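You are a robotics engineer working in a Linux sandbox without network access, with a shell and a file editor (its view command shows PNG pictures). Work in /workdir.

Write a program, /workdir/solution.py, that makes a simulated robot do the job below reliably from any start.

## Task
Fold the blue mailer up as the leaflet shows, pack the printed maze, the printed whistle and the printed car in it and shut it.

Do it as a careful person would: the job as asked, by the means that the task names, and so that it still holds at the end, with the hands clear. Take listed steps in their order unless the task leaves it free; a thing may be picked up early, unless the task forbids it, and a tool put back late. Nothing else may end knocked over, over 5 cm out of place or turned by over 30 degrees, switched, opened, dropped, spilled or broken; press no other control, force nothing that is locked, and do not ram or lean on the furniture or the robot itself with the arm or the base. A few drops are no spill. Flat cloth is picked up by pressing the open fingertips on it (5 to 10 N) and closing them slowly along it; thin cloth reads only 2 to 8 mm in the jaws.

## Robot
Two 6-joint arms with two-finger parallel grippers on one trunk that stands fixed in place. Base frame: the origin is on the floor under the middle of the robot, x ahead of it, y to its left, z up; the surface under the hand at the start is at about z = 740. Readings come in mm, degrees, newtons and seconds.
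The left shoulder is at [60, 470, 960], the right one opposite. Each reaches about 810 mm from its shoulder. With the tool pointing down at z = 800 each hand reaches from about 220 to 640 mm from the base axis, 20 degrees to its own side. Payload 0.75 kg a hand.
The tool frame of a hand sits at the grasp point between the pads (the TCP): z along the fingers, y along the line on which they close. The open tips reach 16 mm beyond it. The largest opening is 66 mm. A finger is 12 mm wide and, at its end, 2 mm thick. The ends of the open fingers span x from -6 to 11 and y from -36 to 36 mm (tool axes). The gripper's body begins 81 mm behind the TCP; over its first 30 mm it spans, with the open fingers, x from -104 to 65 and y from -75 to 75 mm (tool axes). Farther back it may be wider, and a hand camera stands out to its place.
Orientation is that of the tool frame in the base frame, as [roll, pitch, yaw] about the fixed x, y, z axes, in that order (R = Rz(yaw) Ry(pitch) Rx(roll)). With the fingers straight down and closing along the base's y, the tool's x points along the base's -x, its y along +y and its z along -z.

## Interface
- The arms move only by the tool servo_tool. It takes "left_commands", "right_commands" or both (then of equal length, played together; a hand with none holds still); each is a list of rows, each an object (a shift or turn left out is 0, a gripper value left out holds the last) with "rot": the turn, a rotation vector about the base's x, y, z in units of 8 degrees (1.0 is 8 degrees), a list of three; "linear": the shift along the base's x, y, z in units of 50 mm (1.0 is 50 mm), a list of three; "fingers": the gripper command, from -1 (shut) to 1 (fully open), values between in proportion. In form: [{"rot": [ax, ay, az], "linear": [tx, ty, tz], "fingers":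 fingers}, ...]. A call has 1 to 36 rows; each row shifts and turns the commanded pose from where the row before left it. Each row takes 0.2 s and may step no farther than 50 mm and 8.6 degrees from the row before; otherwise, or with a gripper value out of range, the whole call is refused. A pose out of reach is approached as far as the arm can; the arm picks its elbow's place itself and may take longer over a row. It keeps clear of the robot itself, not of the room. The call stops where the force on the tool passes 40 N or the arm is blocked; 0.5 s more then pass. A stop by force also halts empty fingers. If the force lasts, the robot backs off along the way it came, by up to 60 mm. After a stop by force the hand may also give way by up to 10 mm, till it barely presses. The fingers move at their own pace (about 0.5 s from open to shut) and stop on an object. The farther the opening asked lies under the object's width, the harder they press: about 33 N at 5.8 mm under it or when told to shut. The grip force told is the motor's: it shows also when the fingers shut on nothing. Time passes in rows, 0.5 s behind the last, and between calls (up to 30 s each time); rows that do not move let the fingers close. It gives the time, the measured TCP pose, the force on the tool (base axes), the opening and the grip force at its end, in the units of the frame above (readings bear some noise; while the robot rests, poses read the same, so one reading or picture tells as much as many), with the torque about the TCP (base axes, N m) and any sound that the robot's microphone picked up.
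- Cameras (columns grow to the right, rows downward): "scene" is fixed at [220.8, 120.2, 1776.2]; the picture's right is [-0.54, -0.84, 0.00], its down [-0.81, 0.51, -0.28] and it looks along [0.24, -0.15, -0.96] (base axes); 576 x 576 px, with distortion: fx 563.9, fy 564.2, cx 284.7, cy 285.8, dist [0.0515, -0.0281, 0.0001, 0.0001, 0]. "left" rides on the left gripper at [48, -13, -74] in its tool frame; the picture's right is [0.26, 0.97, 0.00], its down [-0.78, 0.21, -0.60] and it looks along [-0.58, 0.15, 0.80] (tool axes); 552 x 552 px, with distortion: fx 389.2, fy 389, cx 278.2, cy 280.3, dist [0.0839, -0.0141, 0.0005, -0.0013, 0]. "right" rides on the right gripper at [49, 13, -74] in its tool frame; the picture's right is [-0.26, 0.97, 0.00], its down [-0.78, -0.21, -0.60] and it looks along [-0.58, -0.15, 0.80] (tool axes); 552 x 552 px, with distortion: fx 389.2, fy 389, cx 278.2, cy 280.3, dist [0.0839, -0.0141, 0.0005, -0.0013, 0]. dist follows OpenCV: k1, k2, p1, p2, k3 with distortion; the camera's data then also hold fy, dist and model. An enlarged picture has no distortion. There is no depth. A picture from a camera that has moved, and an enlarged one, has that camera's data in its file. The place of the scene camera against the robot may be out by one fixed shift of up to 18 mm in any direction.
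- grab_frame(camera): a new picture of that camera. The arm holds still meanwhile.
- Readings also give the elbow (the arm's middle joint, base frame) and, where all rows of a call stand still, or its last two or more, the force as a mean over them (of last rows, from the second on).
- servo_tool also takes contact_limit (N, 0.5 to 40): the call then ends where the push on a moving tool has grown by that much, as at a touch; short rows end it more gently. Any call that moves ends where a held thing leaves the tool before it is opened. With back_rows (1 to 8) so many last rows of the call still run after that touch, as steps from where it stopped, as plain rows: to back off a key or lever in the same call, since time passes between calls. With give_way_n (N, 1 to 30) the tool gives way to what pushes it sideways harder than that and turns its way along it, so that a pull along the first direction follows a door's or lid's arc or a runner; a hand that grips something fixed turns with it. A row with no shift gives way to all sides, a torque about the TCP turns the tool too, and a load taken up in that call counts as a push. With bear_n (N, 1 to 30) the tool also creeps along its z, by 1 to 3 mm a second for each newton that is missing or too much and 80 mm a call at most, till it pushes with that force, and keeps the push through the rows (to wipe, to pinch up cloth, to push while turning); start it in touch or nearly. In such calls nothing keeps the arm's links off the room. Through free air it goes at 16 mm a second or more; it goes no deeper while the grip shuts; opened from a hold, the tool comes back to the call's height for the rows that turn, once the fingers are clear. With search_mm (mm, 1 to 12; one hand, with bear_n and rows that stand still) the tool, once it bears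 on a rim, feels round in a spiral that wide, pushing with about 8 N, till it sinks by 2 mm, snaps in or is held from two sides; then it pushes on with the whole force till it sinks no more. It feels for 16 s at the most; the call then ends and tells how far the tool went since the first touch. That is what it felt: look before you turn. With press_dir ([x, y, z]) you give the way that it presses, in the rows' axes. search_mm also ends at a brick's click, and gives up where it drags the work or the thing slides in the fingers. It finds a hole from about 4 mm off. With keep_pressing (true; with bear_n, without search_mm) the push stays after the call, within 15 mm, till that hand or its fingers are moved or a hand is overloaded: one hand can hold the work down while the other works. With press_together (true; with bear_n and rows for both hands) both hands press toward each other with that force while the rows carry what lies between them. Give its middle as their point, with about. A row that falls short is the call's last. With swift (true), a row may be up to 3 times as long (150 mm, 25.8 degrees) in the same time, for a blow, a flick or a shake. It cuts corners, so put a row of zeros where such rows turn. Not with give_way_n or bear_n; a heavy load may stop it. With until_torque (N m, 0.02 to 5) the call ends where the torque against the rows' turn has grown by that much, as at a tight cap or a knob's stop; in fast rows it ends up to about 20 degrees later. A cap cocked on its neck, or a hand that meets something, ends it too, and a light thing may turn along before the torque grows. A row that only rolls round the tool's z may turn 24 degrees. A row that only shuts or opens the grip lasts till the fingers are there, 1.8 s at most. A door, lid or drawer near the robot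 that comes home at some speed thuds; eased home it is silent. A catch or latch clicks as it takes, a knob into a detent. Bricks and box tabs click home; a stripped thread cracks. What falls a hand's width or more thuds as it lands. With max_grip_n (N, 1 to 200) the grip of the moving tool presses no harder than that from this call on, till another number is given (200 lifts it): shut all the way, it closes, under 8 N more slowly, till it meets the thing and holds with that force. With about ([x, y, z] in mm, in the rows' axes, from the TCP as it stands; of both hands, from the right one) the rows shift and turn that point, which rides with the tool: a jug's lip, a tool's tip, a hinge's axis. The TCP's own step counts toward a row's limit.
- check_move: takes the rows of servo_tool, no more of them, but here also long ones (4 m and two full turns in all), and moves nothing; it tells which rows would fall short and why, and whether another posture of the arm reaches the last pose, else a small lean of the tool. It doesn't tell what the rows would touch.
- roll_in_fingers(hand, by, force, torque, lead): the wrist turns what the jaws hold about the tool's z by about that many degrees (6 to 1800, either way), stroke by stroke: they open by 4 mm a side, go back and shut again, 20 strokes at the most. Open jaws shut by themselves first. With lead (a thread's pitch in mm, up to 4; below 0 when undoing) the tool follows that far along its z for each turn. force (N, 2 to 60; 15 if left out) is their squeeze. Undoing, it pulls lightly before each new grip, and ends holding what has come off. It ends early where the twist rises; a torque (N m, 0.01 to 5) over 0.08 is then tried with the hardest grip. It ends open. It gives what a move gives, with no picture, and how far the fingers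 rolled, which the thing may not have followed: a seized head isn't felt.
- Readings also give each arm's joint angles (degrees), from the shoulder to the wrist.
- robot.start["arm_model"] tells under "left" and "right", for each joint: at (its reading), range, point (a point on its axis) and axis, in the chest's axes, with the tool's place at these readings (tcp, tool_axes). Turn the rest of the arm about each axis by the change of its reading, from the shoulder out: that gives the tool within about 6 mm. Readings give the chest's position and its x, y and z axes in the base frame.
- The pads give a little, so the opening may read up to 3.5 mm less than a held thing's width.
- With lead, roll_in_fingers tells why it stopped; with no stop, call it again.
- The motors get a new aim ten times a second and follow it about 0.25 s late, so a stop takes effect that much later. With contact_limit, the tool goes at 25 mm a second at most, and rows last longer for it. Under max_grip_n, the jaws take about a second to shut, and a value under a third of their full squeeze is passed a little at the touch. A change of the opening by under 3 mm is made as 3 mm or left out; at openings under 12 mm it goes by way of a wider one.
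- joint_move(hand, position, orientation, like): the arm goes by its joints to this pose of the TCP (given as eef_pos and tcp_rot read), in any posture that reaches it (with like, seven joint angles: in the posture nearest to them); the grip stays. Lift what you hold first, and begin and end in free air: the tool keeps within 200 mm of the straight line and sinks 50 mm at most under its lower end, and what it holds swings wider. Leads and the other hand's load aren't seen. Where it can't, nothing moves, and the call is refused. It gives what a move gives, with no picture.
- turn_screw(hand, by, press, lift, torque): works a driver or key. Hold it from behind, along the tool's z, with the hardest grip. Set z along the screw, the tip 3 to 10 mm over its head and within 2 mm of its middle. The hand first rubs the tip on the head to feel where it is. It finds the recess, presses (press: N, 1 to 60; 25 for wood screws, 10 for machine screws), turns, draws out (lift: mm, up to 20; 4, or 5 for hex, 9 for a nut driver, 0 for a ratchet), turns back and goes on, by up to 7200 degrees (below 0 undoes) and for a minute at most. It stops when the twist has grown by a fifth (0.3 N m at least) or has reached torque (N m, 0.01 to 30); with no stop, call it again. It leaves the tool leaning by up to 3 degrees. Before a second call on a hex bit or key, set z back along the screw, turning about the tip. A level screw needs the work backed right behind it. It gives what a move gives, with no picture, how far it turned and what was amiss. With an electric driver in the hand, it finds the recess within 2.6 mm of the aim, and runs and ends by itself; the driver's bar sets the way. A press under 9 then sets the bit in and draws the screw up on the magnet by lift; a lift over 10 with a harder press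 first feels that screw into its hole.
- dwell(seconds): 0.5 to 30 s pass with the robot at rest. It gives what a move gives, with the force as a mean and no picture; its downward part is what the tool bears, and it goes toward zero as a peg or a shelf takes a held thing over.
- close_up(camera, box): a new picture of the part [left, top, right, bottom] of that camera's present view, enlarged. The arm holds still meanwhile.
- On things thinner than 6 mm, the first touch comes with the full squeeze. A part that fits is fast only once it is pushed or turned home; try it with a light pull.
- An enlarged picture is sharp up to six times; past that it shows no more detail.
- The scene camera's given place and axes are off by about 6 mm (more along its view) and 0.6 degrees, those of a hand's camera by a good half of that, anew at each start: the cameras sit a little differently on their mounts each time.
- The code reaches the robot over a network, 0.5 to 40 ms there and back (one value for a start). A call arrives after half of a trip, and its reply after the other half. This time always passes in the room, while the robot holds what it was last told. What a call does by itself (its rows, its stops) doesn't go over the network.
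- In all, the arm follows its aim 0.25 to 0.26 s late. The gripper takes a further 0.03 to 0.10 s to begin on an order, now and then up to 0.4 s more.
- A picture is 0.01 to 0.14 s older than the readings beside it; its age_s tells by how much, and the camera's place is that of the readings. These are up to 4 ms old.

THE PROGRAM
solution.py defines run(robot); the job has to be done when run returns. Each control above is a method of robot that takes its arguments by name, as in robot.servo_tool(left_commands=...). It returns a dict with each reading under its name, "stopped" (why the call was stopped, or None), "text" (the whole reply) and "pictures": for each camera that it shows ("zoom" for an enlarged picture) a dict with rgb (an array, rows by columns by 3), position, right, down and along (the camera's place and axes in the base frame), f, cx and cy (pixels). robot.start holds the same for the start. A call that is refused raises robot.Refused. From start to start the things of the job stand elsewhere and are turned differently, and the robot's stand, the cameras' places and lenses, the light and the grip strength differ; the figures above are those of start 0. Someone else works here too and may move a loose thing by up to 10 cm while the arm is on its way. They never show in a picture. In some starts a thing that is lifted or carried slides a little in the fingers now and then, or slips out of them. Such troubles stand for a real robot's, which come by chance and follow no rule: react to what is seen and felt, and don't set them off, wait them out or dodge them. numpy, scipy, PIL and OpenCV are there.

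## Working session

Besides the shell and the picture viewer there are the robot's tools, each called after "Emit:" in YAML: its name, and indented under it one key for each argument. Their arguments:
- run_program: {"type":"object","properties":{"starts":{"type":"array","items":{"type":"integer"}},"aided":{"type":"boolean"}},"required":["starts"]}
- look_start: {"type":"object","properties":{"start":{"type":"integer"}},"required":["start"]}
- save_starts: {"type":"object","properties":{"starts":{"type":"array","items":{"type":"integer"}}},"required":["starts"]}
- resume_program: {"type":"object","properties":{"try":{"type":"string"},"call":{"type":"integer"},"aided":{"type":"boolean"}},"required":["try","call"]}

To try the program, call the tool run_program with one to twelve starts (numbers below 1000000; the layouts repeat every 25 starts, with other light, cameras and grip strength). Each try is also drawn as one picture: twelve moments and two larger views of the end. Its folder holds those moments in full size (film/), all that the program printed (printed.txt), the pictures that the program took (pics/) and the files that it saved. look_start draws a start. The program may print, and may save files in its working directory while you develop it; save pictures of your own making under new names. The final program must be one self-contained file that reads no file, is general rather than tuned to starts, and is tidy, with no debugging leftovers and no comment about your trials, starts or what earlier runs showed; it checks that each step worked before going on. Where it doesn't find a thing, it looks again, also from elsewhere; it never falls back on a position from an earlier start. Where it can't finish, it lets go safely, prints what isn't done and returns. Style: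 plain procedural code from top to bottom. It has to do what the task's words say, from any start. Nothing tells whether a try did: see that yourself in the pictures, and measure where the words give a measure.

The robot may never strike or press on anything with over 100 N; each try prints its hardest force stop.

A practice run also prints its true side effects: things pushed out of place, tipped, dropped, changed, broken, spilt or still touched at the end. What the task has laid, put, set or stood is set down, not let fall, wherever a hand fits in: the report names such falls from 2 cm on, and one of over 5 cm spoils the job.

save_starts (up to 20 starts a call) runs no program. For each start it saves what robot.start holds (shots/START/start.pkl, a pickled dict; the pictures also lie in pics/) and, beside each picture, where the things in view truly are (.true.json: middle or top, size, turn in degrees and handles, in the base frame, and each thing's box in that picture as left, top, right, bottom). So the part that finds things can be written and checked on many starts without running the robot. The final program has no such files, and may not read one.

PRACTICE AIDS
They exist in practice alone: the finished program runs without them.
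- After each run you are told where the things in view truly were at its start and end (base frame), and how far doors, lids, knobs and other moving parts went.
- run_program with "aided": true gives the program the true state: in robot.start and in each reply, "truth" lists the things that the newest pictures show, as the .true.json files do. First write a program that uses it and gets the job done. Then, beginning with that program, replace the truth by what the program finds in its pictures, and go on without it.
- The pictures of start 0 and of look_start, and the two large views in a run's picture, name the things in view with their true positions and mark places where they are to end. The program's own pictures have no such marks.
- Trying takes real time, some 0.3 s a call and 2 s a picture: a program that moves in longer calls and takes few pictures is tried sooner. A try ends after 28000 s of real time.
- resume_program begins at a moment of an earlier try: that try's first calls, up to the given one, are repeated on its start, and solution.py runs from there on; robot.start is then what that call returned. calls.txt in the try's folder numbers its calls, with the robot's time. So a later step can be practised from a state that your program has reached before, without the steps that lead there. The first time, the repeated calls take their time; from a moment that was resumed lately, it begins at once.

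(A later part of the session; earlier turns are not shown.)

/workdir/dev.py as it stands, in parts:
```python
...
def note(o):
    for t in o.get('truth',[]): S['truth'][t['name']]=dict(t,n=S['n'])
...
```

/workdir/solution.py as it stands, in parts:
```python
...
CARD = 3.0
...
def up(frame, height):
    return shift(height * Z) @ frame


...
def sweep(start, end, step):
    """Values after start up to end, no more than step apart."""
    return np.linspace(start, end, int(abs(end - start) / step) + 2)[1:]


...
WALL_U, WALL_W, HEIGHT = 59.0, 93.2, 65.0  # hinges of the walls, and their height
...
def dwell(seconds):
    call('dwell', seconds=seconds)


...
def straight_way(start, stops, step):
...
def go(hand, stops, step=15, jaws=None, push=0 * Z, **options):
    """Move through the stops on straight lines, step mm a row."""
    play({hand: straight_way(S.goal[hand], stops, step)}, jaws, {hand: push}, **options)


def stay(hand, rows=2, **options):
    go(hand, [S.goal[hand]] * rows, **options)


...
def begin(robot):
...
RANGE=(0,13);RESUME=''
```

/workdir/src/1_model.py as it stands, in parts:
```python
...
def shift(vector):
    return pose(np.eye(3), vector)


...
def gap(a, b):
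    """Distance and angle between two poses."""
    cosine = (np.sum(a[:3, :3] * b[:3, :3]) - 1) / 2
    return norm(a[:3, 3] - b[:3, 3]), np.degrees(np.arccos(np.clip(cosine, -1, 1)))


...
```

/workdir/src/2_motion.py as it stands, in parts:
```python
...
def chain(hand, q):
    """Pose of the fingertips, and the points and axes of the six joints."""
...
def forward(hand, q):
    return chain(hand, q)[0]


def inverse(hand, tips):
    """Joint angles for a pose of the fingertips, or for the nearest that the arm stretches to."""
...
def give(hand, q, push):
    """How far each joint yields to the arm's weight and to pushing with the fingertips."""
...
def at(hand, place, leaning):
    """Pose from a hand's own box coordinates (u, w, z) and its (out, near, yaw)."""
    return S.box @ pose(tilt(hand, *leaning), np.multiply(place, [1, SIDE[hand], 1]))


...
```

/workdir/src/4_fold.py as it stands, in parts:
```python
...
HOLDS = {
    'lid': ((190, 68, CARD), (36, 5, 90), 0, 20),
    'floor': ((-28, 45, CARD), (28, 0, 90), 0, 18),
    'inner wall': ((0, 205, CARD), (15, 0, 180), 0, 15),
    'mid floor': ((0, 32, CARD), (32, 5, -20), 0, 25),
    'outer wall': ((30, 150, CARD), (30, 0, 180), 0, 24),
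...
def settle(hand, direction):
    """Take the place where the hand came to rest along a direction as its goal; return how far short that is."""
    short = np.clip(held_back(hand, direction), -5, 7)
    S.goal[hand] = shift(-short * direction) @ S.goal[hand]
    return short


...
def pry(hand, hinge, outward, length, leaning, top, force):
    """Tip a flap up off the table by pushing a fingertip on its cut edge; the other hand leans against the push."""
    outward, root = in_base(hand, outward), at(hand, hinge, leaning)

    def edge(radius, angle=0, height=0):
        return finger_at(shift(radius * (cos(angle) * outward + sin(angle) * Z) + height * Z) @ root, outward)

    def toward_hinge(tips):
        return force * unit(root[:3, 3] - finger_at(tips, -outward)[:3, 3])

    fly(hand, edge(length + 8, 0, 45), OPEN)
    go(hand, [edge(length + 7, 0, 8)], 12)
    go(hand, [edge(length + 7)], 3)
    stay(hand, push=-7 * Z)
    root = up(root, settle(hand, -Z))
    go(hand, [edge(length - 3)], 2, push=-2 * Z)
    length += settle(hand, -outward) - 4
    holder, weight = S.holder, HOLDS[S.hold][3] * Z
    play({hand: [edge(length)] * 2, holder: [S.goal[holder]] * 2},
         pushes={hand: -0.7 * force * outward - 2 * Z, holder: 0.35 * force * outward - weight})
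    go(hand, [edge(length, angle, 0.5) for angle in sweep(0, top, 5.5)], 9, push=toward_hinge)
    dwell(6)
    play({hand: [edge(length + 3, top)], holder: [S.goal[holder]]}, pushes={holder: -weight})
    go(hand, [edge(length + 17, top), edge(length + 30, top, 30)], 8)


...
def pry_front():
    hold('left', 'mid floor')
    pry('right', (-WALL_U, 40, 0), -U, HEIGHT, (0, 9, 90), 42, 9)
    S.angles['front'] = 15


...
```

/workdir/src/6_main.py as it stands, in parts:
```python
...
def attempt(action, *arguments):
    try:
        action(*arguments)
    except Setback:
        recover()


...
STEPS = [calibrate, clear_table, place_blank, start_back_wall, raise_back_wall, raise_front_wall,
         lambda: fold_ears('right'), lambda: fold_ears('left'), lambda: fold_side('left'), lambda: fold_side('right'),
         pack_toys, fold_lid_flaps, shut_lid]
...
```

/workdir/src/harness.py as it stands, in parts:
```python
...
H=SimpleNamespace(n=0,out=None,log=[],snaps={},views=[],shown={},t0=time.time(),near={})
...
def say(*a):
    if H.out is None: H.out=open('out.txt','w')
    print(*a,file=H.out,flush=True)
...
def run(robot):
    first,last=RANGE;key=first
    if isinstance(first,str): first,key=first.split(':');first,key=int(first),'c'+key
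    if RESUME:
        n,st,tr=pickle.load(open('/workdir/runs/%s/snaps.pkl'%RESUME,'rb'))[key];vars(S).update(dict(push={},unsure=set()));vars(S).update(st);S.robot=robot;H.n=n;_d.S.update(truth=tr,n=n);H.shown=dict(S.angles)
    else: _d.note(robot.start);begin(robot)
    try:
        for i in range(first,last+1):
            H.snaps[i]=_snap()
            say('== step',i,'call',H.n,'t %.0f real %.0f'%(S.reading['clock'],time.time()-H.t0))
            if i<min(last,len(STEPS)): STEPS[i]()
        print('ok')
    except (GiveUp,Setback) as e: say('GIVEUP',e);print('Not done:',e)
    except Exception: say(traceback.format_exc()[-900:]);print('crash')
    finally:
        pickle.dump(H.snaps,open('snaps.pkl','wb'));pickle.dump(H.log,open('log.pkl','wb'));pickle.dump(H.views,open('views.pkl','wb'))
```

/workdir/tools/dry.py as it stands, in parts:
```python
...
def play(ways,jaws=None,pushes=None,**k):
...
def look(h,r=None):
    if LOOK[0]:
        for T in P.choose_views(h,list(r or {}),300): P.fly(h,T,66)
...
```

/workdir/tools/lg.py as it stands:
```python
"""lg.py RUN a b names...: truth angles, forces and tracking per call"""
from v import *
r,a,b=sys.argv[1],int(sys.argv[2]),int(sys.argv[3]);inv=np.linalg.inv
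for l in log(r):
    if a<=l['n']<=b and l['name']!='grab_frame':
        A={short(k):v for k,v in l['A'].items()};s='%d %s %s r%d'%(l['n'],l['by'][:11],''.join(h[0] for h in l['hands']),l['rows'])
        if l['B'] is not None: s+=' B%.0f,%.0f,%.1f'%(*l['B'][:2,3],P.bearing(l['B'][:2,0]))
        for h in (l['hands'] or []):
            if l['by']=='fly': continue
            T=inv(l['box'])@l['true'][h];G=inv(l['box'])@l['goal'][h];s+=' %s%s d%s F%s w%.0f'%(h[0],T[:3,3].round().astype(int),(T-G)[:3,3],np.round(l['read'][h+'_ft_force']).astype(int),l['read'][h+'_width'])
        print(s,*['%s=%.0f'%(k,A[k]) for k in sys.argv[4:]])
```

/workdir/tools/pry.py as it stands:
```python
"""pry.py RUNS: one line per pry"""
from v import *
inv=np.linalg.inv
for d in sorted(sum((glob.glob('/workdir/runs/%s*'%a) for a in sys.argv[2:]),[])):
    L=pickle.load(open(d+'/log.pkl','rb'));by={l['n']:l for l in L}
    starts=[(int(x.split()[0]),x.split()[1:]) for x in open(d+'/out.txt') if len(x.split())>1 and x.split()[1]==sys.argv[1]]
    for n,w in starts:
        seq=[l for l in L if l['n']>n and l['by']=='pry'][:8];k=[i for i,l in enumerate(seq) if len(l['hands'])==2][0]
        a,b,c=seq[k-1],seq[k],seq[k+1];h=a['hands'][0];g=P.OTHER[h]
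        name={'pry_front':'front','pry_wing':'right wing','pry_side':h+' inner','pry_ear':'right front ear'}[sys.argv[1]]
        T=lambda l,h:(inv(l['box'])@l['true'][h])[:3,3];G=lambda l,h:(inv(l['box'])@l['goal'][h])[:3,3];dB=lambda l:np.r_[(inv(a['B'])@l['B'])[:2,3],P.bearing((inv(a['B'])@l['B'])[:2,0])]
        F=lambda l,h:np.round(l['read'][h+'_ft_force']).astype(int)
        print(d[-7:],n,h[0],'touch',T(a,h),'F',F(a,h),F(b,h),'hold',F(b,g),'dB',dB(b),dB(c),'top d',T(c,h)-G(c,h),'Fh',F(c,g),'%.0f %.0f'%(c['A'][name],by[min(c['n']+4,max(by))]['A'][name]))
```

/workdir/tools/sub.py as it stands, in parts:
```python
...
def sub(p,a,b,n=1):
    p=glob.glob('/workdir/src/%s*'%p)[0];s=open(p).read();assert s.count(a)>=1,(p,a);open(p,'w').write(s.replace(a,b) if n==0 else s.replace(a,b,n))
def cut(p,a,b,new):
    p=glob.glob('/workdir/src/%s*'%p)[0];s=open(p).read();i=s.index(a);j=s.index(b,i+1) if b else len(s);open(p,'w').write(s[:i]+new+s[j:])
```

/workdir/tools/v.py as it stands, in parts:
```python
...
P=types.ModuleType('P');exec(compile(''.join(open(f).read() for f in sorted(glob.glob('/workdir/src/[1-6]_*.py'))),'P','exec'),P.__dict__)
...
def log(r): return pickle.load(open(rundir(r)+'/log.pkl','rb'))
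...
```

```bash
cd /workdir && python3 tools/pry.py pry_front 076 077 2>&1 | head -80
```

```text
_start0 188 r touch [-95.  -40.5   5.8] F [-13 -10  16] [-9 -1 10] hold [ 7 -4 25] dB [-0.1  0.2  0. ] [0.3 0.2 0.3] top d [10.7 -6.3 -0.4] Fh [ 7 -2 24] 9 9
_start0 214 r touch [-96.7 -40.4   5.8] F [-14 -10  13] [-7 -3  8] hold [10 -7 25] dB [ 0. -0. -0.] [-0.2  0.   0. ] top d [ 5.5 -5.4 -4.1] Fh [10 -6 26] 46 24
_start1 220 r touch [-92.5 -40.4   4.2] F [-10  -8   9] [-17  -8   7] hold [10 -7 24] dB [0.1 0.  0.1] [1.8 0.8 1.2] top d [-0.2 -1.7 -2.1] Fh [ 8 -6 26] 40 20
_start2 186 r touch [-92.9 -40.9   4.9] F [-8 -6  5] [-14  -6   6] hold [ 7 -4 27] dB [ 0.  0. -0.] [1.9 0.9 1.3] top d [ 1.2 -2.4 -1.3] Fh [ 8 -6 27] 41 20
_start4 191 r touch [-94.7 -38.5   5.8] F [-11  -9  12] [-8  0  6] hold [ 8 -7 23] dB [-0.1  0.2  0.1] [0.5 1.1 0.9] top d [ 9.1 -4.8 -1.4] Fh [ 9 -7 24] 1 1
_start4 217 r touch [-95.2 -38.7   5.8] F [-11  -9   8] [-6 -2  9] hold [ 3  2 25] dB [-0.1 -0.  -0. ] [0.1 0.2 0.2] top d [ 3.3 -0.2 -2.2] Fh [ 5  1 25] 43 22
start10 186 r touch [-98.4 -42.    5. ] F [-11 -11  12] [-13  -4  16] hold [ 8 -6 25] dB [-0.3  0.3 -0. ] [-0.3  0.3 -0. ] top d [ 7.  -6.3 -0.5] Fh [ 7 -3 28] 0 0
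start10 212 r touch [-99.1 -41.3   4.7] F [-14 -13  13] [-15  -6  18] hold [ 4  0 29] dB [0. 0. 0.] [0.3 0.1 0.2] top d [ 7.4 -6.2 -1.5] Fh [ 5  0 27] 2 2
start10 226 r touch [-99.9 -41.1   4.9] F [-13 -12  14] [-14  -6  16] hold [ 3  2 27] dB [-0.  0. -0.] [ 0.1 -0.1  0.1] top d [ 0.4 -3.4 -4.4] Fh [ 4  2 28] 41 21
start11 186 r touch [-92.1 -39.9   5.1] F [-8 -8  4] [-15  -3  13] hold [ 9 -8 26] dB [0.1 0.2 0.1] [3.  2.9 2.4] top d [-13.5  -0.2 -36.8] Fh [ 0 -2  0] -0 -0
start11 215 r touch [-94.9 -40.4   5. ] F [-12  -9  13] [-12  -1  12] hold [11 -9 22] dB [0.  0.1 0. ] [0.6 0.7 0.4] top d [-15.   -0.7 -42.8] Fh [-2  2  3] 2 0
start11 243 r touch [-95.  -39.8   5.2] F [-11  -8  10] [-10  -1   8] hold [ 6 -2 24] dB [ 0.  0. -0.] [0.3 0.4 0.5] top d [ 8.8 -7.1 -1.9] Fh [ 6 -2 27] 0 0
start11 268 r touch [-93.8 -38.6   5. ] F [-12  -9  12] [-11   1  13] hold [ 9 -6 27] dB [-0.  0.  0.] [1.8 0.5 1.2] top d [ 8.8 -5.4 -1.9] Fh [ 6 -2 29] 0 0
start11 301 r touch [-94.4 -39.5   5.2] F [-12  -9  13] [-15  -6   9] hold [ 3  0 26] dB [-0.1  0.2 -0. ] [0.9 0.3 0.7] top d [-15.3  -0.5 -44.6] Fh [0 1 3] 1 1
start11 329 r touch [-94.9 -39.8   5.2] F [-9 -8  5] [-9 -2  7] hold [ 12 -12  26] dB [0.1 0.  0.1] [1.2 0.3 0.6] top d [-14.   -0.7 -39.4] Fh [ 1 -1  2] 6 2
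start11 357 r touch [-93.5 -40.3   5.1] F [-10  -7   8] [-11  -2   8] hold [ 4 -1 25] dB [-0.1  0.   0.2] [0.9 0.5 0.9] top d [ 0.8 -2.  -3.9] Fh [ 5 -1 26] 41 21
start12 203 r touch [-98.  -40.3   5.9] F [-16 -12  15] [-15  -3  20] hold [ 11 -10  25] dB [-0.2  0.2  0.1] [0.5 1.1 0.6] top d [ 9.3 -5.7 -0.3] Fh [ 9 -9 25] 6 6
start12 229 r touch [-99.6 -41.4   5.4] F [-18 -15  20] [-19  -8  21] hold [ 9 -6 28] dB [ 0.  0. -0.] [-0.   0.1  0.2] top d [ 5.1 -3.9 -3.3] Fh [ 5 -2 27] 47 25
_start5 174 r touch [-94.3 -41.1   5.2] F [-8 -8  8] [-7  0  5] hold [ 12 -13  25] dB [0. 0. 0.] [0.4 0.1 0.5] top d [ 9.7 -7.9 -0.3] Fh [ 11 -10  27] 4 4
_start5 200 r touch [-95.7 -41.1   5.2] F [-13 -11  13] [-7  0  7] hold [11 -9 27] dB [0. 0. 0.] [ 0.  0. -0.] top d [ 4.3 -5.6 -2.6] Fh [12 -7 27] 45 24
_start6 205 r touch [-93.2 -41.7   6.2] F [-10  -7  12] [-13  -1   9] hold [ 13 -12  24] dB [0.  0.1 0. ] [2.1 0.8 1.4] top d [11.5 -7.2 -1.4] Fh [11 -5 28] 8 8
_start7 203 r touch [-93.1 -40.6   4.8] F [-10  -8   9] [-11  -4  13] hold [ 5 -2 25] dB [ 0.   0.1 -0. ] [0.9 0.2 0.6] top d [ 0.7 -1.5 -2. ] Fh [ 6 -2 25] 40 20
_start8 203 r touch [-98.7 -41.5   5.6] F [-19 -15  20] [-13  -3  16] hold [ 5 -1 25] dB [-0.2  0.2  0. ] [0.8 0.8 0.7] top d [ 0.5 -3.  -3.4] Fh [ 8 -1 24] 40 20
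_start9 171 r touch [-96.8 -38.6   4.7] F [-16 -12  16] [-15  -5  18] hold [ 12 -10  27] dB [-0.2  0.1  0.1] [0.4 0.3 0.4] top d [ 0.2  0.  -4.3] Fh [ 12 -10  27] 40 20
```

```bash
cd /workdir && cat tools/v.py | head -30; cat > /tmp/c.py <<'E'
import sys;sys.path.insert(0,'/workdir/tools')
from v import *
S=P.S
def C(hand,T):
    q=P.inverse(hand,T);return np.array([P.forward(hand,q+P.give(hand,q,f))[:3,3]-P.forward(hand,q+P.give(hand,q,0*f))[:3,3] for f in np.eye(3)]).T
def fr(hand,T,d):
    q=P.inverse(hand,T);tips,pts,spin=P.chain(hand,q);J=np.cross(spin,tips[:3,3]-pts).T*np.pi/180
    dq=P.inverse(hand,P.shift(d)@T)-q
    return dq,J*(P.JOINT_PLAY+0.45*abs(P.give(hand,q,0*P.Z)))
np.set_printoptions(precision=2,suppress=True)
for name,box,h,pl,ln,d in [('front',P.WORK_PLACE,'right',(-92,40,5),(0,9,90),P.U),('front',P.WORK_PLACE,'right',(-92,22,5),(15,7,90),P.U),('front',P.WORK_PLACE,'right',(-92,22,5),(25,7,90),P.U),('front',P.WORK_PLACE,'right',(-92,22,5),(15,20,90),P.U),('wing',P.FLAT_PLACE,'right',(195,105,5),(8,0,180),P.V),('sideR',P.WORK_PLACE,'right',(-18,196,5),(8,0,180),P.V),('sideL',P.WORK_PLACE,'left',(-18,196,5),(8,0,180),-P.V)]:
    S.box=box;T=P.at(h,pl,ln);print(name,ln,P.inverse(h,T).round());print(C(h,T));a,b=fr(h,T,d);print(' dq',a);print(b)
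E
python3 /tmp/c.py
```

```text
"""shared dev helpers: load final sources as module P, reload tracker inputs of a run"""
import sys,glob,pickle,json,types,numpy as np,cv2
sys.path.insert(0,'/workdir');sys.path.insert(0,'/workdir/tools')
np.set_printoptions(precision=1,suppress=True,linewidth=200)
P=types.ModuleType('P');exec(compile(''.join(open(f).read() for f in sorted(glob.glob('/workdir/src/[1-6]_*.py'))),'P','exec'),P.__dict__)
def rundir(r): return glob.glob('/workdir/runs/%s'%(r.replace(',','_start') if ',' in r else r+'_*'))[0] if r else sorted(glob.glob('/workdir/runs/*'))[-1]
def loadcam(f):
    cam={k:(np.array(v) if isinstance(v,list) else v) for k,v in json.load(open(f[:-3]+'json')).items()};cam['rgb']=cv2.imread(f)[...,::-1].copy();return cam
def log(r): return pickle.load(open(rundir(r)+'/log.pkl','rb'))
def grabs(r):
    d=rundir(r);G=[l['n'] for l in log(r) if l['name'] in('grab_frame','close_up')]
    F=sorted((f for f in glob.glob(d+'/pics/*.png')),key=lambda f:int(f.split('/')[-1].split('_')[0]))
    F=F[len(F)-len(G):];return dict(zip(G,F))
def tracks(r,only=None):
    g=grabs(r);out=[]
    for t in pickle.load(open(rundir(r)+'/views.pkl','rb')):
        if only and t['n'] not in only: continue
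        ns=t.get('ns') or [n for n in g if n<=t['n']][-len(t['cams']):]
        t['files']=[g[n] for n in ns];t['run']=r;out.append(t)
    return out
def views(t): return [P.make_view(loadcam(f),c) for f,c in zip(t['files'],t['cams'])]
def short(n):
    p=n.split()
    if p[0] not in P.SIDE: return n
    return {'front ear':'earF','back ear':'earB'}.get(' '.join(p[1:]),p[1])+p[0][0].upper()
def overlay(v,box,ang,scale=1.5,img=None,col=(0,255,0)):
    if img is None: img=cv2.resize(np.clip(v.rgb[...,::-1]*1.2,0,255).astype(np.uint8),None,fx=scale,fy=scale,interpolation=cv2.INTER_CUBIC)
    e=P.visible_edges(v,P.panel_frames(box,ang));m,iv=P.edge_match(v,e.pixels,e.normals,P.slack_pixels(v,box,2))
    for p,a,b in zip(e.pixels,m,iv):
        if np.all(abs(p)<3000): cv2.circle(img,tuple(np.round((p+.5)*scale-.5).astype(int).tolist()),1,col if a>.3 else (0,0,255) if b else (128,128,128),-1)
front (0, 9, 90) [ 58.  30. 111. -13.  35. 158.]
[[ 1.77 -0.22  0.47]
 [-0.22  1.89  0.64]
 [ 0.51  0.7   0.92]]
 dq [-0.12  0.06 -0.13  0.03  0.05 -0.16]
[[-1.15 -2.39 -1.97 -0.44 -0.41 -0.  ]
 [ 0.85 -3.77 -3.11  0.18 -1.05 -0.  ]
 [ 0.   -8.49 -1.72 -0.07 -0.07 -0.  ]]
front (15, 7, 90) [ 53.  28. 117.  10.  19. 134.]
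[[ 1.88 -0.06  0.59]
 [-0.06  1.58  0.77]
 [ 0.63  0.83  1.06]]
 dq [-0.13  0.07 -0.14  0.06  0.09 -0.18]
[[-1.21 -2.62 -2.22 -0.18 -0.79  0.  ]
 [ 0.85 -3.52 -2.99  0.18 -0.75 -0.  ]
 [ 0.   -8.66 -1.91  0.03 -0.3  -0.  ]]
front (25, 7, 90) [ 50.  27. 124.  62.  12.  80.]
[[ 2.18 -0.36  0.56]
 [-0.37  1.24  0.64]
 [ 0.6   0.68  1.02]]
 dq [-0.13  0.06 -0.15 -0.32  0.09  0.21]
[[-1.21 -2.78 -2.38  0.02 -1.11  0.  ]
 [ 0.85 -3.29 -2.82  0.15  0.21 -0.  ]
 [ 0.   -8.47 -1.89  0.07 -0.05 -0.  ]]
front (15, 20, 90) [  60.   27.  123.  -55.   12. -158.]
[[ 1.54 -0.54  0.4 ]
 [-0.53  1.88  0.78]
 [ 0.43  0.83  1.02]]
 dq [-0.15  0.05 -0.11  0.33 -0.02 -0.47]
[[-1.21 -2.16 -1.85 -0.14  0.45 -0.  ]
 [ 0.85 -3.73 -3.2  -0.05 -1.03  0.  ]
 [ 0.   -8.48 -1.9  -0.07 -0.12  0.  ]]
wing (8, 0, 180) [28. 44. 83.  9. 50. 23.]
[[ 1.95 -0.79  0.73]
 [-0.79  2.7   0.51]
 [ 0.82  0.56  1.4 ]]
 dq [ 0.1   0.08 -0.16 -0.02  0.06  0.12]
[[ -0.93  -4.4   -2.98  -0.25  -1.04   0.  ]
 [  1.51  -2.39  -1.62   0.59  -0.44  -0.  ]
 [  0.   -11.79  -2.23   0.08  -0.06  -0.  ]]
sideR (8, 0, 180) [ 24.  25. 121.  14.  32.  13.]
[[ 1.82 -0.05  0.62]
 [-0.05  1.5   0.33]
 [ 0.67  0.35  0.71]]
 dq [ 0.15  0.05 -0.1  -0.03  0.03  0.18]
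[[-0.61 -3.85 -3.4  -0.09 -1.1   0.  ]
 [ 1.11 -1.75 -1.54  0.41 -0.24 -0.  ]
 [ 0.   -7.09 -1.46  0.06 -0.03 -0.  ]]
sideL (8, 0, 180) [47. 40. 90.  8. 44. 42.]
[[ 2.35  0.68  0.57]
 [ 0.69  2.05 -0.71]
 [ 0.63 -0.77  1.32]]
 dq [ 0.08  0.11 -0.22 -0.03  0.1   0.11]
[[ -1.31  -3.31  -2.37  -0.38  -0.84  -0.  ]
 [ -1.11   3.59   2.58  -0.42   0.75   0.  ]
 [  0.   -11.12  -2.17   0.06  -0.11  -0.  ]]
```

```bash
cd /workdir && python3 tools/lg.py 077,12 208 222 front; python3 tools/lg.py 077,11 272 288 front; python3 tools/pry.py pry_side 076 077 | cut -c1-150 | head -12;  python3 tools/pry.py pry_wing 077 | cut -c1-150 | head -5
```

```text
208 bear_down l r5 B391,-110,-1.4 l[-2 31 15] d[-2.2 -0.6  0.5] F[-7  8  4] w0 front=0
209 bear_down l r3 B391,-110,-1.4 l[-1 30  4] d[-1.2 -1.7  0.3] F[-5  8  4] w0 front=0
210 bear_down l r2 B391,-110,-1.4 l[-1 30  4] d[-0.7 -2.3 -0.3] F[ 5 -6 12] w0 front=0
211 bear_down l r2 B391,-110,-1.4 l[-1 30  3] d[-0.9 -2.3 -0.4] F[ 10 -16  25] w0 front=0
212 fly r r14 B391,-110,-1.5 front=0
214 fly r r9 B391,-110,-1.5 front=0
216 fly r r16 B391,-110,-1.6 front=0
217 pry r r4 B390,-110,-1.5 r[-100  -42   11] d[-1.8 -2.4 -1.8] F[-1  1  4] w66 front=0
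218 pry r r3 B390,-110,-1.6 r[-99 -42   6] d[-1.1 -2.1  1.1] F[-2 -2 15] w66 front=0
219 pry r r2 B390,-109,-1.5 r[-99 -42   6] d[-0.9 -2.3  1.2] F[ 0  0 24] w66 front=0
220 pry r r5 B390,-109,-1.5 r[-98 -40   6] d[-9.6 -0.3 -0.5] F[-16 -12  15] w66 front=0
221 pry lr r2 B390,-109,-1.4 l[-1 30  3] d[-1.3 -1.1 -0.5] F[ 11 -10  25] w0 r[-97 -40   6] d[-2.2  0.4 -0.4] F[-15  -3  20] w66 front=0
222 pry r r8 B391,-108,-0.9 r[-68 -46  52] d[ 9.3 -5.7 -0.3] F[-1 -1 -6] w66 front=6
272 pry r r2 B395,-97,3.0 r[-98 -40   5] d[0.2 0.1 0. ] F[ 0  0 19] w66 front=0
273 pry r r5 B395,-97,3.1 r[-94 -39   5] d[-5.4  1.4 -0.1] F[-12  -9  12] w66 front=0
274 pry lr r2 B395,-97,3.1 l[-3 30  3] d[-2.9  0.5 -1. ] F[ 9 -6 27] w0 r[-91 -39   5] d[1.3 1.1 0.2] F[-11   1  13] w66 front=0
275 pry r r8 B397,-96,4.3 r[-67 -45  48] d[ 8.8 -5.4 -1.9] F[-1 -1 -5] w66 front=0
276 pry  r0 B397,-96,4.3 front=0
277 pry lr r1 B397,-96,4.3 l[-3 31  3] d[-2.4  1.2 -0.8] F[-1  0 27] w0 r[-77 -40  52] d[ 0.8 -0.2  0.2] F[ 6  7 -5] w66 front=0
278 pry r r7 B397,-96,4.3 r[-98 -40  99] d[ 0.5  0.3 -0.5] F[ 0 -1 -7] w66 front=0
279 fly r r18 B397,-96,4.3 front=0
281 fly r r6 B397,-96,4.3 front=0
283 retreat l r13 B397,-96,4.2 l[-3 28 86] d[-1.4 -0.7  1.8] F[ 0  0 -5] w0 front=0
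284 fly l r27 B397,-96,4.2 front=0
285 fly l r10 B397,-96,4.3 front=0
286 fly r r8 B397,-96,4.3 front=0
287 bear_down l r4 B397,-96,4.3 l[-12 141  12] d[-2.2  0.6 -1.3] F[2 0 3] w0 front=0
288 bear_down l r3 B397,-97,4.3 l[-13 141   3] d[-3.3  1.4 -0.3] F[-5  7  7] w0 front=0
_start0 360 l touch [-18.  197.5   4.9] F [-10  15   6] [-4 17  5] hold [ 0 -6 35] dB [ 0.1 -0.  -0.1] [ 0.2 -0.3 -0.1] top d [ -3.6 -11.2   4.9] Fh [
_start0 429 r touch [ -18.4 -202.6    4.8] F [ -9 -13  13] [ -6 -12  12] hold [ 0  7 29] dB [ 0.  0. -0.] [ 0.3 -0.   0.2] top d [-1.6  5.7  0.1] Fh [
_start1 352 l touch [-14.7 198.    5.4] F [-9 14 10] [-3 14 12] hold [ 0 -4 29] dB [0. 0. 0.] [-0.  0. -0.] top d [-3.6 -9.8  1.4] Fh [-1 -5 29] 23 8
_start1 366 l touch [-14.5 197.3   5.4] F [-7 12 11] [-1 12 10] hold [ 0 -5 29] dB [-0.  0.  0.] [-0.1  0.   0. ] top d [ -4.6 -10.   -2.1] Fh [-1 -4 
_start1 380 l touch [-14.8 196.8   5.3] F [-6 10  4] [-3 14  9] hold [ 1 -4 28] dB [-0.  0. -0.] [-0.1  0.1  0. ] top d [ -5.2 -10.9  -1.1] Fh [ 0 -5 
_start1 451 r touch [ -18.6 -200.2    3.5] F [-5 -6  3] [ -5 -10   6] hold [-5 12 27] dB [ 0.  0. -0.] [-0. -0. -0.] top d [-4.2  5.9 -1. ] Fh [-5 10 
_start2 318 l touch [-17.5 197.7   4.8] F [-6 11  5] [-1 13 10] hold [-2 -6 26] dB [ 0.  -0.1  0. ] [-0.  -0.9 -0.1] top d [-5.8 -6.3  0.3] Fh [ 2 -2 
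_start2 395 r touch [ -18.4 -201.4    5.5] F [ -9 -13  12] [ -2 -10  13] hold [ 6 -6 31] dB [0. 0. 0.] [0.1 0.1 0. ] top d [-5.2  5.1 -0.7] Fh [ 5 -4 
_start4 336 l touch [-16.9 199.3   5.8] F [-7 11  8] [ 3  5 10] hold [-5 -6 27] dB [-0.  0. -0.] [ 0.  -0.5 -0.1] top d [-5.2 -4.7 -1. ] Fh [-3 -8 28]
_start4 402 r touch [ -19.8 -199.3    4.2] F [ -8 -12  13] [-10 -14   9] hold [-6 18 29] dB [0. 0. 0.] [0.1 0.2 0. ] top d [-4.4  8.5 -0.7] Fh [-7 16 
start10 348 l touch [-17.3 202.5   4.6] F [-9 15 13] [ 1 10 14] hold [ 0 -2 27] dB [ 0. -0.  0.] [0.  0.1 0. ] top d [-3.1 -3.  -1.4] Fh [ 0 -3 28] 21
start10 414 r touch [ -20.7 -200.8    5.3] F [ -8 -12  14] [  0 -11  13] hold [ 1  3 31] dB [0.1 0.  0. ] [ 0.3 -0.  -0.1] top d [-6.3  6.2  0.1] Fh [
start10 100 r touch [ 193.  -112.1    5.3] F [-12 -11  12] [ -4 -13  14] hold [ 6 -2 20] dB [0. 0. 0.] [ 0.1 -0.1  0.2] top d [-3.8  7.2  0.8] Fh [ 0 
start11 100 r touch [ 195.7 -110.     3.8] F [-11  -9   8] [ 1 -9  9] hold [-3  7 21] dB [ 0.  0. -0.] [ 0.  0. -0.] top d [-1.5  5.8  1.2] Fh [-3  8 
start12 117 r touch [ 195.  -109.7    6.2] F [-12  -9   8] [-2 -9 12] hold [-6  9 23] dB [0. 0. 0.] [-0.   0.1  0. ] top d [-3.1  8.7  2.3] Fh [-4  9 
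_start5 87 r touch [ 195.  -109.6    4.3] F [-12  -9   8] [ -5 -11   6] hold [ 8 -2 23] dB [ 0. -0.  0.] [ 0.1 -0.3  0.1] top d [-2.2  6.5  1.8] Fh [ 
_start6 119 r touch [ 197.1 -109.8    7. ] F [-10 -10  10] [-2 -9  7] hold [ 8 -1 26] dB [ 0. -0.  0.] [-0.  0.  0.] top d [-0.6  6.   1.6] Fh [ 6 -1 
```

```bash
cd /workdir && cat > tools/fric.py <<'E'
from v import *
np.set_printoptions(precision=2,suppress=True)
for d in sorted(sum((glob.glob('/workdir/runs/%s*'%a) for a in sys.argv[1:]),[])):
    L=pickle.load(open(d+'/log.pkl','rb'))
    for h in P.SIDE:
        R=[]
        for l in L:
            if l['by']=='fly' and l['hands']==[h] and not l['read']['stopped']:
                qg=P.inverse(h,l['goal'][h]);qt=P.inverse(h,l['true'][h]);g=P.give(h,qg,0*P.Z)
                if P.gap(l['goal'][h],l['true'][h])[0]<8: R.append((qt-qg,l['drift'][h]*(P.JOINT_PLAY+.45*abs(g)),g,qg))
        E,D,G,Q=map(np.array,zip(*R));n0=12;out=[]
        def pos(E): return np.array([P.forward(h,q+e)[:3,3]-P.forward(h,q)[:3,3] for q,e in zip(Q,E)])
        a=np.array([np.linalg.lstsq(np.c_[D[:,j],np.ones(len(E))],E[:,j],rcond=None)[0] for j in range(6)])
        res=E-a[:,0]*D-a[:,1]
        print(d[-7:],h[0],len(E),'a',a[:,0],'b',a[:,1],'rms',pos(E).std(0),pos(res).std(0))
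E
python3 tools/fric.py 077
```

```text
start10 l 79 a [ 0.16  0.04 -0.23 -0.12 -0.12 -0.22] b [-0.02 -0.1   0.17 -0.04  0.01 -0.03] rms [1.12 1.48 1.67] [1.1  1.44 1.38]
start10 r 100 a [-0.11  0.15 -0.14  0.06 -0.03 -0.22] b [ 0.03 -0.16  0.35  0.1  -0.05 -0.07] rms [1.65 1.25 1.49] [1.55 1.23 1.08]
start11 l 40 a [ 0.29 -0.01  0.2  -0.4  -0.19  0.34] b [ 0.01  0.03  0.05 -0.04  0.02  0.02] rms [1.22 1.   1.28] [1.25 1.15 1.28]
start11 r 79 a [-0.4  -0.04 -0.05 -0.01  0.11 -0.6 ] b [-0.03  0.11 -0.03  0.03  0.02 -0.  ] rms [1.06 0.83 1.08] [1.01 0.74 1.12]
start12 l 82 a [-0.    0.05 -0.01  0.06  0.04 -0.16] b [-0.1  -0.06  0.1  -0.01  0.03 -0.05] rms [1.45 0.82 1.35] [1.34 0.84 1.22]
start12 r 97 a [-0.1   0.17  0.   -0.25 -0.17 -0.16] b [-0.06 -0.12  0.1   0.01  0.03 -0.02] rms [0.95 0.86 1.49] [1.   0.92 1.09]
_start5 l 53 a [ 0.1   0.07 -0.23 -0.28 -0.03 -0.03] b [ 0.08 -0.12  0.1  -0.13  0.03  0.2 ] rms [0.93 1.08 1.64] [0.84 1.04 1.2 ]
_start5 r 63 a [-0.1   0.01 -0.04 -0.38  0.07 -0.43] b [-0.12 -0.18  0.14 -0.1   0.05  0.  ] rms [0.89 0.84 1.13] [1.   0.99 1.16]
_start6 l 85 a [ 0.25  0.07 -0.19  0.14 -0.03 -0.15] b [-0.02 -0.03  0.05  0.01  0.06 -0.04] rms [1.41 0.93 1.56] [1.25 0.99 1.12]
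_start6 r 100 a [ 0.04  0.12 -0.12 -0.3  -0.16 -0.52] b [-0.21 -0.03  0.08  0.04 -0.01 -0.16] rms [1.33 1.05 1.47] [1.46 1.13 1.32]
_start7 l 79 a [ 0.17 -0.01 -0.43  0.39 -0.01  0.1 ] b [-0.06 -0.13  0.28 -0.04 -0.07  0.02] rms [1.   1.04 1.37] [1.17 0.96 1.35]
_start7 r 97 a [-0.22  0.05  0.06  0.14 -0.27 -0.19] b [-0.12  0.08  0.02  0.1  -0.03 -0.3 ] rms [1.1  1.13 1.13] [1.15 1.15 1.02]
_start8 l 80 a [-0.11  0.05  0.   -0.57  0.04 -0.83] b [ 0.1   0.04 -0.23 -0.22  0.21  0.33] rms [1.01 1.16 1.24] [1.25 1.16 1.17]
_start8 r 100 a [ 0.    0.12 -0.11 -0.21 -0.14 -0.31] b [-0.04 -0.1   0.11 -0.02 -0.06  0.  ] rms [0.96 1.01 1.52] [0.97 1.   1.3 ]
_start9 l 81 a [ 0.05  0.09  0.01  0.21 -0.15 -0.11] b [ 0.02 -0.1   0.09  0.    0.03 -0.06] rms [0.89 0.69 1.4 ] [0.86 0.68 0.93]
_start9 r 97 a [-0.09 -0.    0.09  0.01  0.04 -0.24] b [ 0.13  0.23 -0.    0.15 -0.12 -0.05] rms [0.8 1.2 1.3] [0.74 1.19 1.33]
```

```bash
cd /workdir && python3 - <<'E'
import re
s=open('src/harness.py').read()
old=s[s.index("    if RESUME:\n"):s.index("    else: _d.note(robot.start);begin(robot)")]
new='''    if RESUME:
        import glob
        f=lambda r:np.r_[r['left_eef_pos'],r['right_eef_pos'],r['left_joint angles'],r['right_joint angles'],r['clock']]
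        C=[(norm(f(v[1]['reading'])-f(robot.start)),d,str(k),v) for p in RESUME.split() for d in glob.glob('/workdir/runs/%s*/snaps.pkl'%p) for k,v in pickle.load(open(d,'rb')).items()]
        m,d,k,(n,st,tr)=min(C,key=lambda c:c[:3]);say('resumed',d.split('/')[-2],k,'mismatch %.1f'%m)
        vars(S).update(dict(push={},unsure=set()));vars(S).update(st);S.robot=robot;H.n=n;_d.S.update(truth=tr,n=n);H.shown=dict(S.angles)
'''
s=s.replace(old,new).replace("""    first,last=RANGE;key=first
    if isinstance(first,str): first,key=first.split(':');first,key=int(first),'c'+key
""","    first,last=RANGE\n")
open('src/harness.py','w').write(s)
E
cat > b.sh <<'E'
#!/bin/bash
# b.sh FIRST LAST ["RUNPREFIXES"] [extra.py]: dev build (resume state is matched automatically);  b.sh final: final build
cd /workdir; cat src/[1-6]_*.py > solution.py
[ "$1" = final ] && exit
cat src/harness.py $4 >> solution.py
echo "RANGE=($1,$2);RESUME='$3'" >> solution.py; python3 -m pyflakes solution.py 2>/dev/null | head
python3 -c "import solution"
E
cd tools && python3 - <<'E'
from sub import *
cut('4','    stay(hand, push=-7 * Z)\n    root = up','    dwell(6)\n','''    stay(hand, push=-5 * Z)
    root, length = up(root, settle(hand, -Z)), length - 2
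    holder, weight = S.holder, HOLDS[S.hold][3] * Z
    play({hand: straight_way(S.goal[hand], [edge(length)] * 3, 2), holder: [S.goal[holder]]},
         pushes={hand: lambda tips: -force * outward * np.clip(1 - gap(tips, edge(length))[0] / 8, 0, 0.7) - Z,
                 holder: 0.55 * force * outward - weight})
    rising = np.r_[sweep(0, 4, 0.6), sweep(4, top, 5.5)]  # slowly at first, until the tip has slid up to the edge
    go(hand, [edge(length, angle) for angle in rising], 9, push=toward_hinge)
''')
sub('4',"pry('right', (-WALL_U, 40, 0), -U, HEIGHT, (0, 9, 90), 42, 9)","pry('right', (-WALL_U, 22, 0), -U, HEIGHT, (15, 7, 90), 42, 10)")
sub('4',"'mid floor': ((0, 32, CARD), (32, 5, -20), 0, 25),","'mid floor': ((0, 22, CARD), (32, 5, -20), 0, 23),")
E
cat sub.py; cd ..; sed -n '/^def pry(/,/^def pry_wing/p' src/4_fold.py; python3 tools/dry.py 077,12 "[(0,0,0),(12,0,3),(-12,0,-3),(0,12,-3),(0,-12,3),(-10,-10,-4),(-10,10,4)]" pry_front lift_front; grep -n "pry_front" runs/077_start1[012]/out.txt runs/077_start[56]/out.txt
```

```text
import glob
def sub(p,a,b,n=1):
    p=glob.glob('/workdir/src/%s*'%p)[0];s=open(p).read();assert s.count(a)>=1,(p,a);open(p,'w').write(s.replace(a,b) if n==0 else s.replace(a,b,n))
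def cut(p,a,b,new):
    p=glob.glob('/workdir/src/%s*'%p)[0];s=open(p).read();i=s.index(a);j=s.index(b,i+1) if b else len(s);open(p,'w').write(s[:i]+new+s[j:])
def pry(hand, hinge, outward, length, leaning, top, force):
    """Tip a flap up off the table by pushing a fingertip on its cut edge; the other hand leans against the push."""
    outward, root = in_base(hand, outward), at(hand, hinge, leaning)

    def edge(radius, angle=0, height=0):
        return finger_at(shift(radius * (cos(angle) * outward + sin(angle) * Z) + height * Z) @ root, outward)

    def toward_hinge(tips):
        return force * unit(root[:3, 3] - finger_at(tips, -outward)[:3, 3])

    fly(hand, edge(length + 8, 0, 45), OPEN)
    go(hand, [edge(length + 7, 0, 8)], 12)
    go(hand, [edge(length + 7)], 3)
    stay(hand, push=-5 * Z)
    root, length = up(root, settle(hand, -Z)), length - 2
    holder, weight = S.holder, HOLDS[S.hold][3] * Z
    play({hand: straight_way(S.goal[hand], [edge(length)] * 3, 2), holder: [S.goal[holder]]},
         pushes={hand: lambda tips: -force * outward * np.clip(1 - gap(tips, edge(length))[0] / 8, 0, 0.7) - Z,
                 holder: 0.55 * force * outward - weight})
    rising = np.r_[sweep(0, 4, 0.6), sweep(4, top, 5.5)]  # slowly at first, until the tip has slid up to the edge
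    go(hand, [edge(length, angle) for angle in rising], 9, push=toward_hinge)
    dwell(6)
    play({hand: [edge(length + 3, top)], holder: [S.goal[holder]]}, pushes={holder: -weight})
    go(hand, [edge(length + 17, top), edge(length + 30, top, 30)], 8)


def pry_wing():
runs/077_start10/out.txt:31:186 pry_front
runs/077_start10/out.txt:34:212 pry_front
runs/077_start10/out.txt:36:226 pry_front
runs/077_start11/out.txt:31:186 pry_front
runs/077_start11/out.txt:33:    205 STOP stopped in row 3 (left hand): the force on the tool passed its limit at 40 N (the readings are from after the stop); the commanded pose is now the measured one ['pry_front', 'pry']
runs/077_start11/out.txt:34:    SETBACK 205 pry_front stopped in row 3 (left hand): the force on the tool passed its limit at 40 N (the readings are from after the stop); the commanded pose is now the measured one
runs/077_start11/out.txt:37:215 pry_front
runs/077_start11/out.txt:39:    233 STOP stopped in row 3 (left hand): the force on the tool passed its limit at 40 N (the readings are from after the stop); the commanded pose is now the measured one ['pry_front', 'pry']
runs/077_start11/out.txt:40:    SETBACK 233 pry_front stopped in row 3 (left hand): the force on the tool passed its limit at 40 N (the readings are from after the stop); the commanded pose is now the measured one
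runs/077_start11/out.txt:43:243 pry_front
runs/077_start11/out.txt:46:268 pry_front
runs/077_start11/out.txt:50:301 pry_front
runs/077_start11/out.txt:52:    319 STOP stopped in row 2 (left hand): the force on the tool passed its limit at 40 N (the readings are from after the stop); the commanded pose is now the measured one ['pry_front', 'pry']
runs/077_start11/out.txt:53:    SETBACK 319 pry_front stopped in row 2 (left hand): the force on the tool passed its limit at 40 N (the readings are from after the stop); the commanded pose is now the measured one
runs/077_start11/out.txt:56:329 pry_front
runs/077_start11/out.txt:58:    347 STOP stopped in row 3 (left hand): the force on the tool passed its limit at 40 N (the readings are from after the stop); the commanded pose is now the measured one ['pry_front', 'pry']
runs/077_start11/out.txt:59:    SETBACK 347 pry_front stopped in row 3 (left hand): the force on the tool passed its limit at 40 N (the readings are from after the stop); the commanded pose is now the measured one
runs/077_start11/out.txt:62:357 pry_front
runs/077_start12/out.txt:33:203 pry_front
runs/077_start12/out.txt:36:229 pry_front
runs/077_start5/out.txt:30:174 pry_front
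runs/077_start5/out.txt:33:200 pry_front
runs/077_start6/out.txt:33:205 pry_front
```

```bash
cd /workdir && cat > exp/x1.py <<'E'
def _x():
    attempt(pry_front);look('right',{'front':(0,70)})
STEPS[5]=_x
E
./b.sh 5 6 "076 077" exp/x1.py
```

```text
(no output)
```

Emit:
resume_program:
  try: "077_start11"
  call: 186
  aided: true

```text
start 11: the program ran to its end; ended at 464 s after 25 calls; force stops 0; side effects: order box is still touched; picture: runs/078_start11/film.png
truly, at the start (base frame, mm): blue mailer middle [308.0, -82.0, 741.0], turned -84.0 degrees; printed maze middle [320.0, 250.0, 748.0], turned 166.0 degrees; blue mailer inside top [312.0, -82.0, 743.0], turned -84.0 degrees; printed whistle middle [442.0, 162.0, 748.0], turned -54.0 degrees; printed car middle [444.0, 268.0, 749.0], turned -165.0 degrees; blue mailer back wall middle [399.0, -73.0, 741.0], turned to -0.0 degrees (shut 90.0, open 0.0); blue mailer right back ear middle [409.0, -189.0, 741.0], turned to 0.0 degrees (shut 90.0, open 0.0); blue mailer right outer wall middle [321.0, -208.0, 741.0], turned to -0.0 degrees (shut 90.0, open 0.0); blue mailer front wall middle [217.0, -92.0, 741.0], turned to 0.0 degrees (shut 90.0, open 0.0); blue mailer left back ear middle [386.0, 42.0, 741.0], turned to 0.0 degrees (shut 90.0, open 0.0); blue mailer left outer wall middle [295.0, 43.0, 741.0], turned to -0.0 degrees (shut 90.0, open 0.0); blue mailer lid middle [489.0, -64.0, 741.0], turned to -0.0 degrees (shut 90.0, open 0.0); blue mailer right wall top middle [324.0, -244.0, 741.0], turned to 0.0 degrees (shut 90.0, open 0.0); blue mailer right front ear middle [230.0, -207.0, 741.0], turned to -0.0 degrees (shut 90.0, open 0.0); blue mailer left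 wall top middle [292.0, 79.0, 741.0], turned to 0.0 degrees (shut 90.0, open 0.0); blue mailer left front ear middle [207.0, 24.0, 741.0], turned to -0.0 degrees (shut 90.0, open 0.0)
truly, at the end (base frame, mm): blue mailer middle [393.0, -101.0, 741.0], turned -90.0 degrees; printed maze middle [373.0, 347.0, 748.0], turned -155.0 degrees; blue mailer inside top [397.0, -101.0, 743.0], turned -90.0 degrees; printed whistle middle [546.0, 350.0, 748.0], turned 11.0 degrees; printed car middle [451.0, 347.0, 749.0], turned -154.0 degrees; blue mailer back wall middle [455.0, -101.0, 774.0], turned to 84.9 degrees (shut 90.0, open 0.0); blue mailer front wall middle [304.0, -102.0, 752.0], turned to 19.6 degrees (shut 90.0, open 0.0); blue mailer left outer wall middle [392.0, 25.0, 742.0], turned to 0.7 degrees (shut 90.0, open 0.0); blue mailer left back ear middle [458.0, 15.0, 772.0], turned to -9.3 degrees (shut 90.0, open 0.0); blue mailer left front ear middle [304.0, 15.0, 752.0], turned to 0.0 degrees (shut 90.0, open 0.0); blue mailer lid middle [462.0, -101.0, 864.0], turned to 0.5 degrees (shut 90.0, open 0.0); blue mailer left wall top middle [392.0, 61.0, 742.0], turned to -0.3 degrees (shut 90.0, open 0.0); blue mailer left lid wing middle [462.0, 6.0, 864.0], turned to 0.3 degrees (shut 90.0, open 0.0); blue mailer right outer wall middle [394.0, -227.0, 742.0], turned to 0.2 degrees (shut 90.0, open 0.0); blue mailer right back ear middle [460.0, -217.0, 772.0], turned to -9.3 degrees (shut 90.0, open 0.0); blue mailer right front ear middle [306.0, -218.0, 752.0], turned to 0.1 degrees (shut 90.0, open 0.0)
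truly, parts that move: blue mailer back wall turns from 90 (shut) to 0 (open) degrees: -0 at the start, -0.1 to 139.3 on the way, 84.9 at the end; blue mailer right back ear turns from 90 (shut) to 0 (open) degrees: 0 at the start, -21.7 to 0 on the way, -9.3 at the end; blue mailer right outer wall turns from 90 (shut) to 0 (open) degrees: -0 at the start, -0 to 0.2 on the way, 0.2 at the end; blue mailer front wall turns from 90 (shut) to 0 (open) degrees: 0 at the start, 0 to 42 on the way, 19.6 at the end; blue mailer left back ear turns from 90 (shut) to 0 (open) degrees: 0 at the start, -21.7 to 0.4 on the way, -9.3 at the end; blue mailer left outer wall turns from 90 (shut) to 0 (open) degrees: -0 at the start, -0 to 0.8 on the way, 0.7 at the end; blue mailer lid turns from 90 (shut) to 0 (open) degrees: -0 at the start, -0.8 to 8.1 on the way, 0.5 at the end; blue mailer right wall top turns from 90 (shut) to 0 (open) degrees: 0 at the start, 0 to 0.6 on the way, 0.5 at the end
ok
```

```bash
cd /workdir; tail -22 runs/077_start5/out.txt | cut -c1-200; python3 tools/lg.py 077,5 360 385 outerL topL innerL earBL earFL | cut -c1-170
```

```text
271 fold_ear left back
   284 see 0.86 402,-97,2.1 e8,3,0.8
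   294 see 0.91 402,-97,2.0 e7,3,0.7 earBL=89
294 fold_ear left front
   305 see 0.93 401,-97,1.9 e7,3,0.7 earFL=92
== step 8 call 305 t 779 real 393
305 straighten back
   314 see 0.90 402,-98,1.9 e7,3,0.7 back=87
314 straighten front
   322 see 0.92 402,-98,2.1 e8,3,0.8 front=89
322 pry_side left
   336 see 0.88 402,-98,2.0 e8,2,0.8 topL=1 innerL=16(17)
336 lift_side left
   348 see 0.93 402,-98,1.8 e7,3,0.5 outerL=50 earFR=93(90)
348 roll_side left
    354 STOP stopped in row 3 (left hand): the held thing left the tool; the commanded pose is now the measured one ['wrapped', 'roll_side']
    356 STOP stopped in row 3 (left hand): the held thing left the tool; the commanded pose is now the measured one ['wrapped', 'roll_side']
    362 STOP stopped in row 2 (right hand): the force on the tool passed its limit at 45 N (the readings are from after the stop); the commanded pose is now the measured one ['seat_tabs', 'stay']
    SETBACK 362 roll_side stopped in row 2 (right hand): the force on the tool passed its limit at 45 N (the readings are from after the stop); the commanded pose is now the measured one
362 recover
   375 see 0.70 405,-104,1.2 e8,3,0.6 topL=82(54) innerL=98(62) earFL=92(90) earBL=89
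GIVEUP the left side is not rolled in
360 pinch_side l r11 B393,-101,2.1 l[-14  89  26] d[-3.7 -0.6 -8.4] F[  8 -14 -13] w9 outerL=90 topL=70 innerL=110 earBL=90 earFL=90
361 pinch_side l r2 B393,-101,2.1 l[-14  89  26] d[-3.7 -0.6 -8.1] F[  0  -2 -14] w9 outerL=90 topL=70 innerL=110 earBL=90 earFL=90
362 seat_tabs l r3 B394,-101,2.1 l[-14  89  27] d[-3.6 -0.6 -6.6] F[-4  7 -1] w8 outerL=90 topL=70 innerL=110 earBL=90 earFL=90
363 release l r3 B394,-100,2.0 l[-14  88  30] d[-0.3 -1.4  2.8] F[ 0 -1 -4] w28 outerL=90 topL=69 innerL=109 earBL=90 earFL=90
364 retreat l r36 B397,-103,0.5 l[-8 76 53] d[ 2.3  4.2 -3.7] F[ 11 -15  -5] w29 outerL=90 topL=63 innerL=78 earBL=90 earFL=90
365 retreat l r36 B397,-107,0.6 l[-21 225  94] d[-0.  -0.5  0.2] F[-2  2 -5] w28 outerL=52 topL=54 innerL=62 earBL=90 earFL=90
366 retreat l r3 B397,-107,0.6 l[-21 227 126] d[-0.7 -1.6  0.6] F[-2  1 -5] w28 outerL=52 topL=54 innerL=62 earBL=90 earFL=90
367 fly l r23 B397,-107,0.6 outerL=52 topL=54 innerL=62 earBL=88 earFL=90
368 jump  r0 B397,-107,0.6 outerL=52 topL=54 innerL=62 earBL=88 earFL=90
369 retreat r r13 B397,-107,0.6 r[-63 -46  87] d[ 0.3 -1.5  1.3] F[-1 -1 -6] w66 outerL=52 topL=54 innerL=62 earBL=88 earFL=90
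370 fly r r12 B397,-107,0.6 outerL=52 topL=54 innerL=62 earBL=88 earFL=90
371 jump  r0 B397,-107,0.6 outerL=52 topL=54 innerL=62 earBL=88 earFL=90
372 fly l r15 B397,-107,0.6 outerL=52 topL=54 innerL=62 earBL=88 earFL=90
374 fly l r10 B397,-107,0.6 outerL=52 topL=54 innerL=62 earBL=88 earFL=90
```

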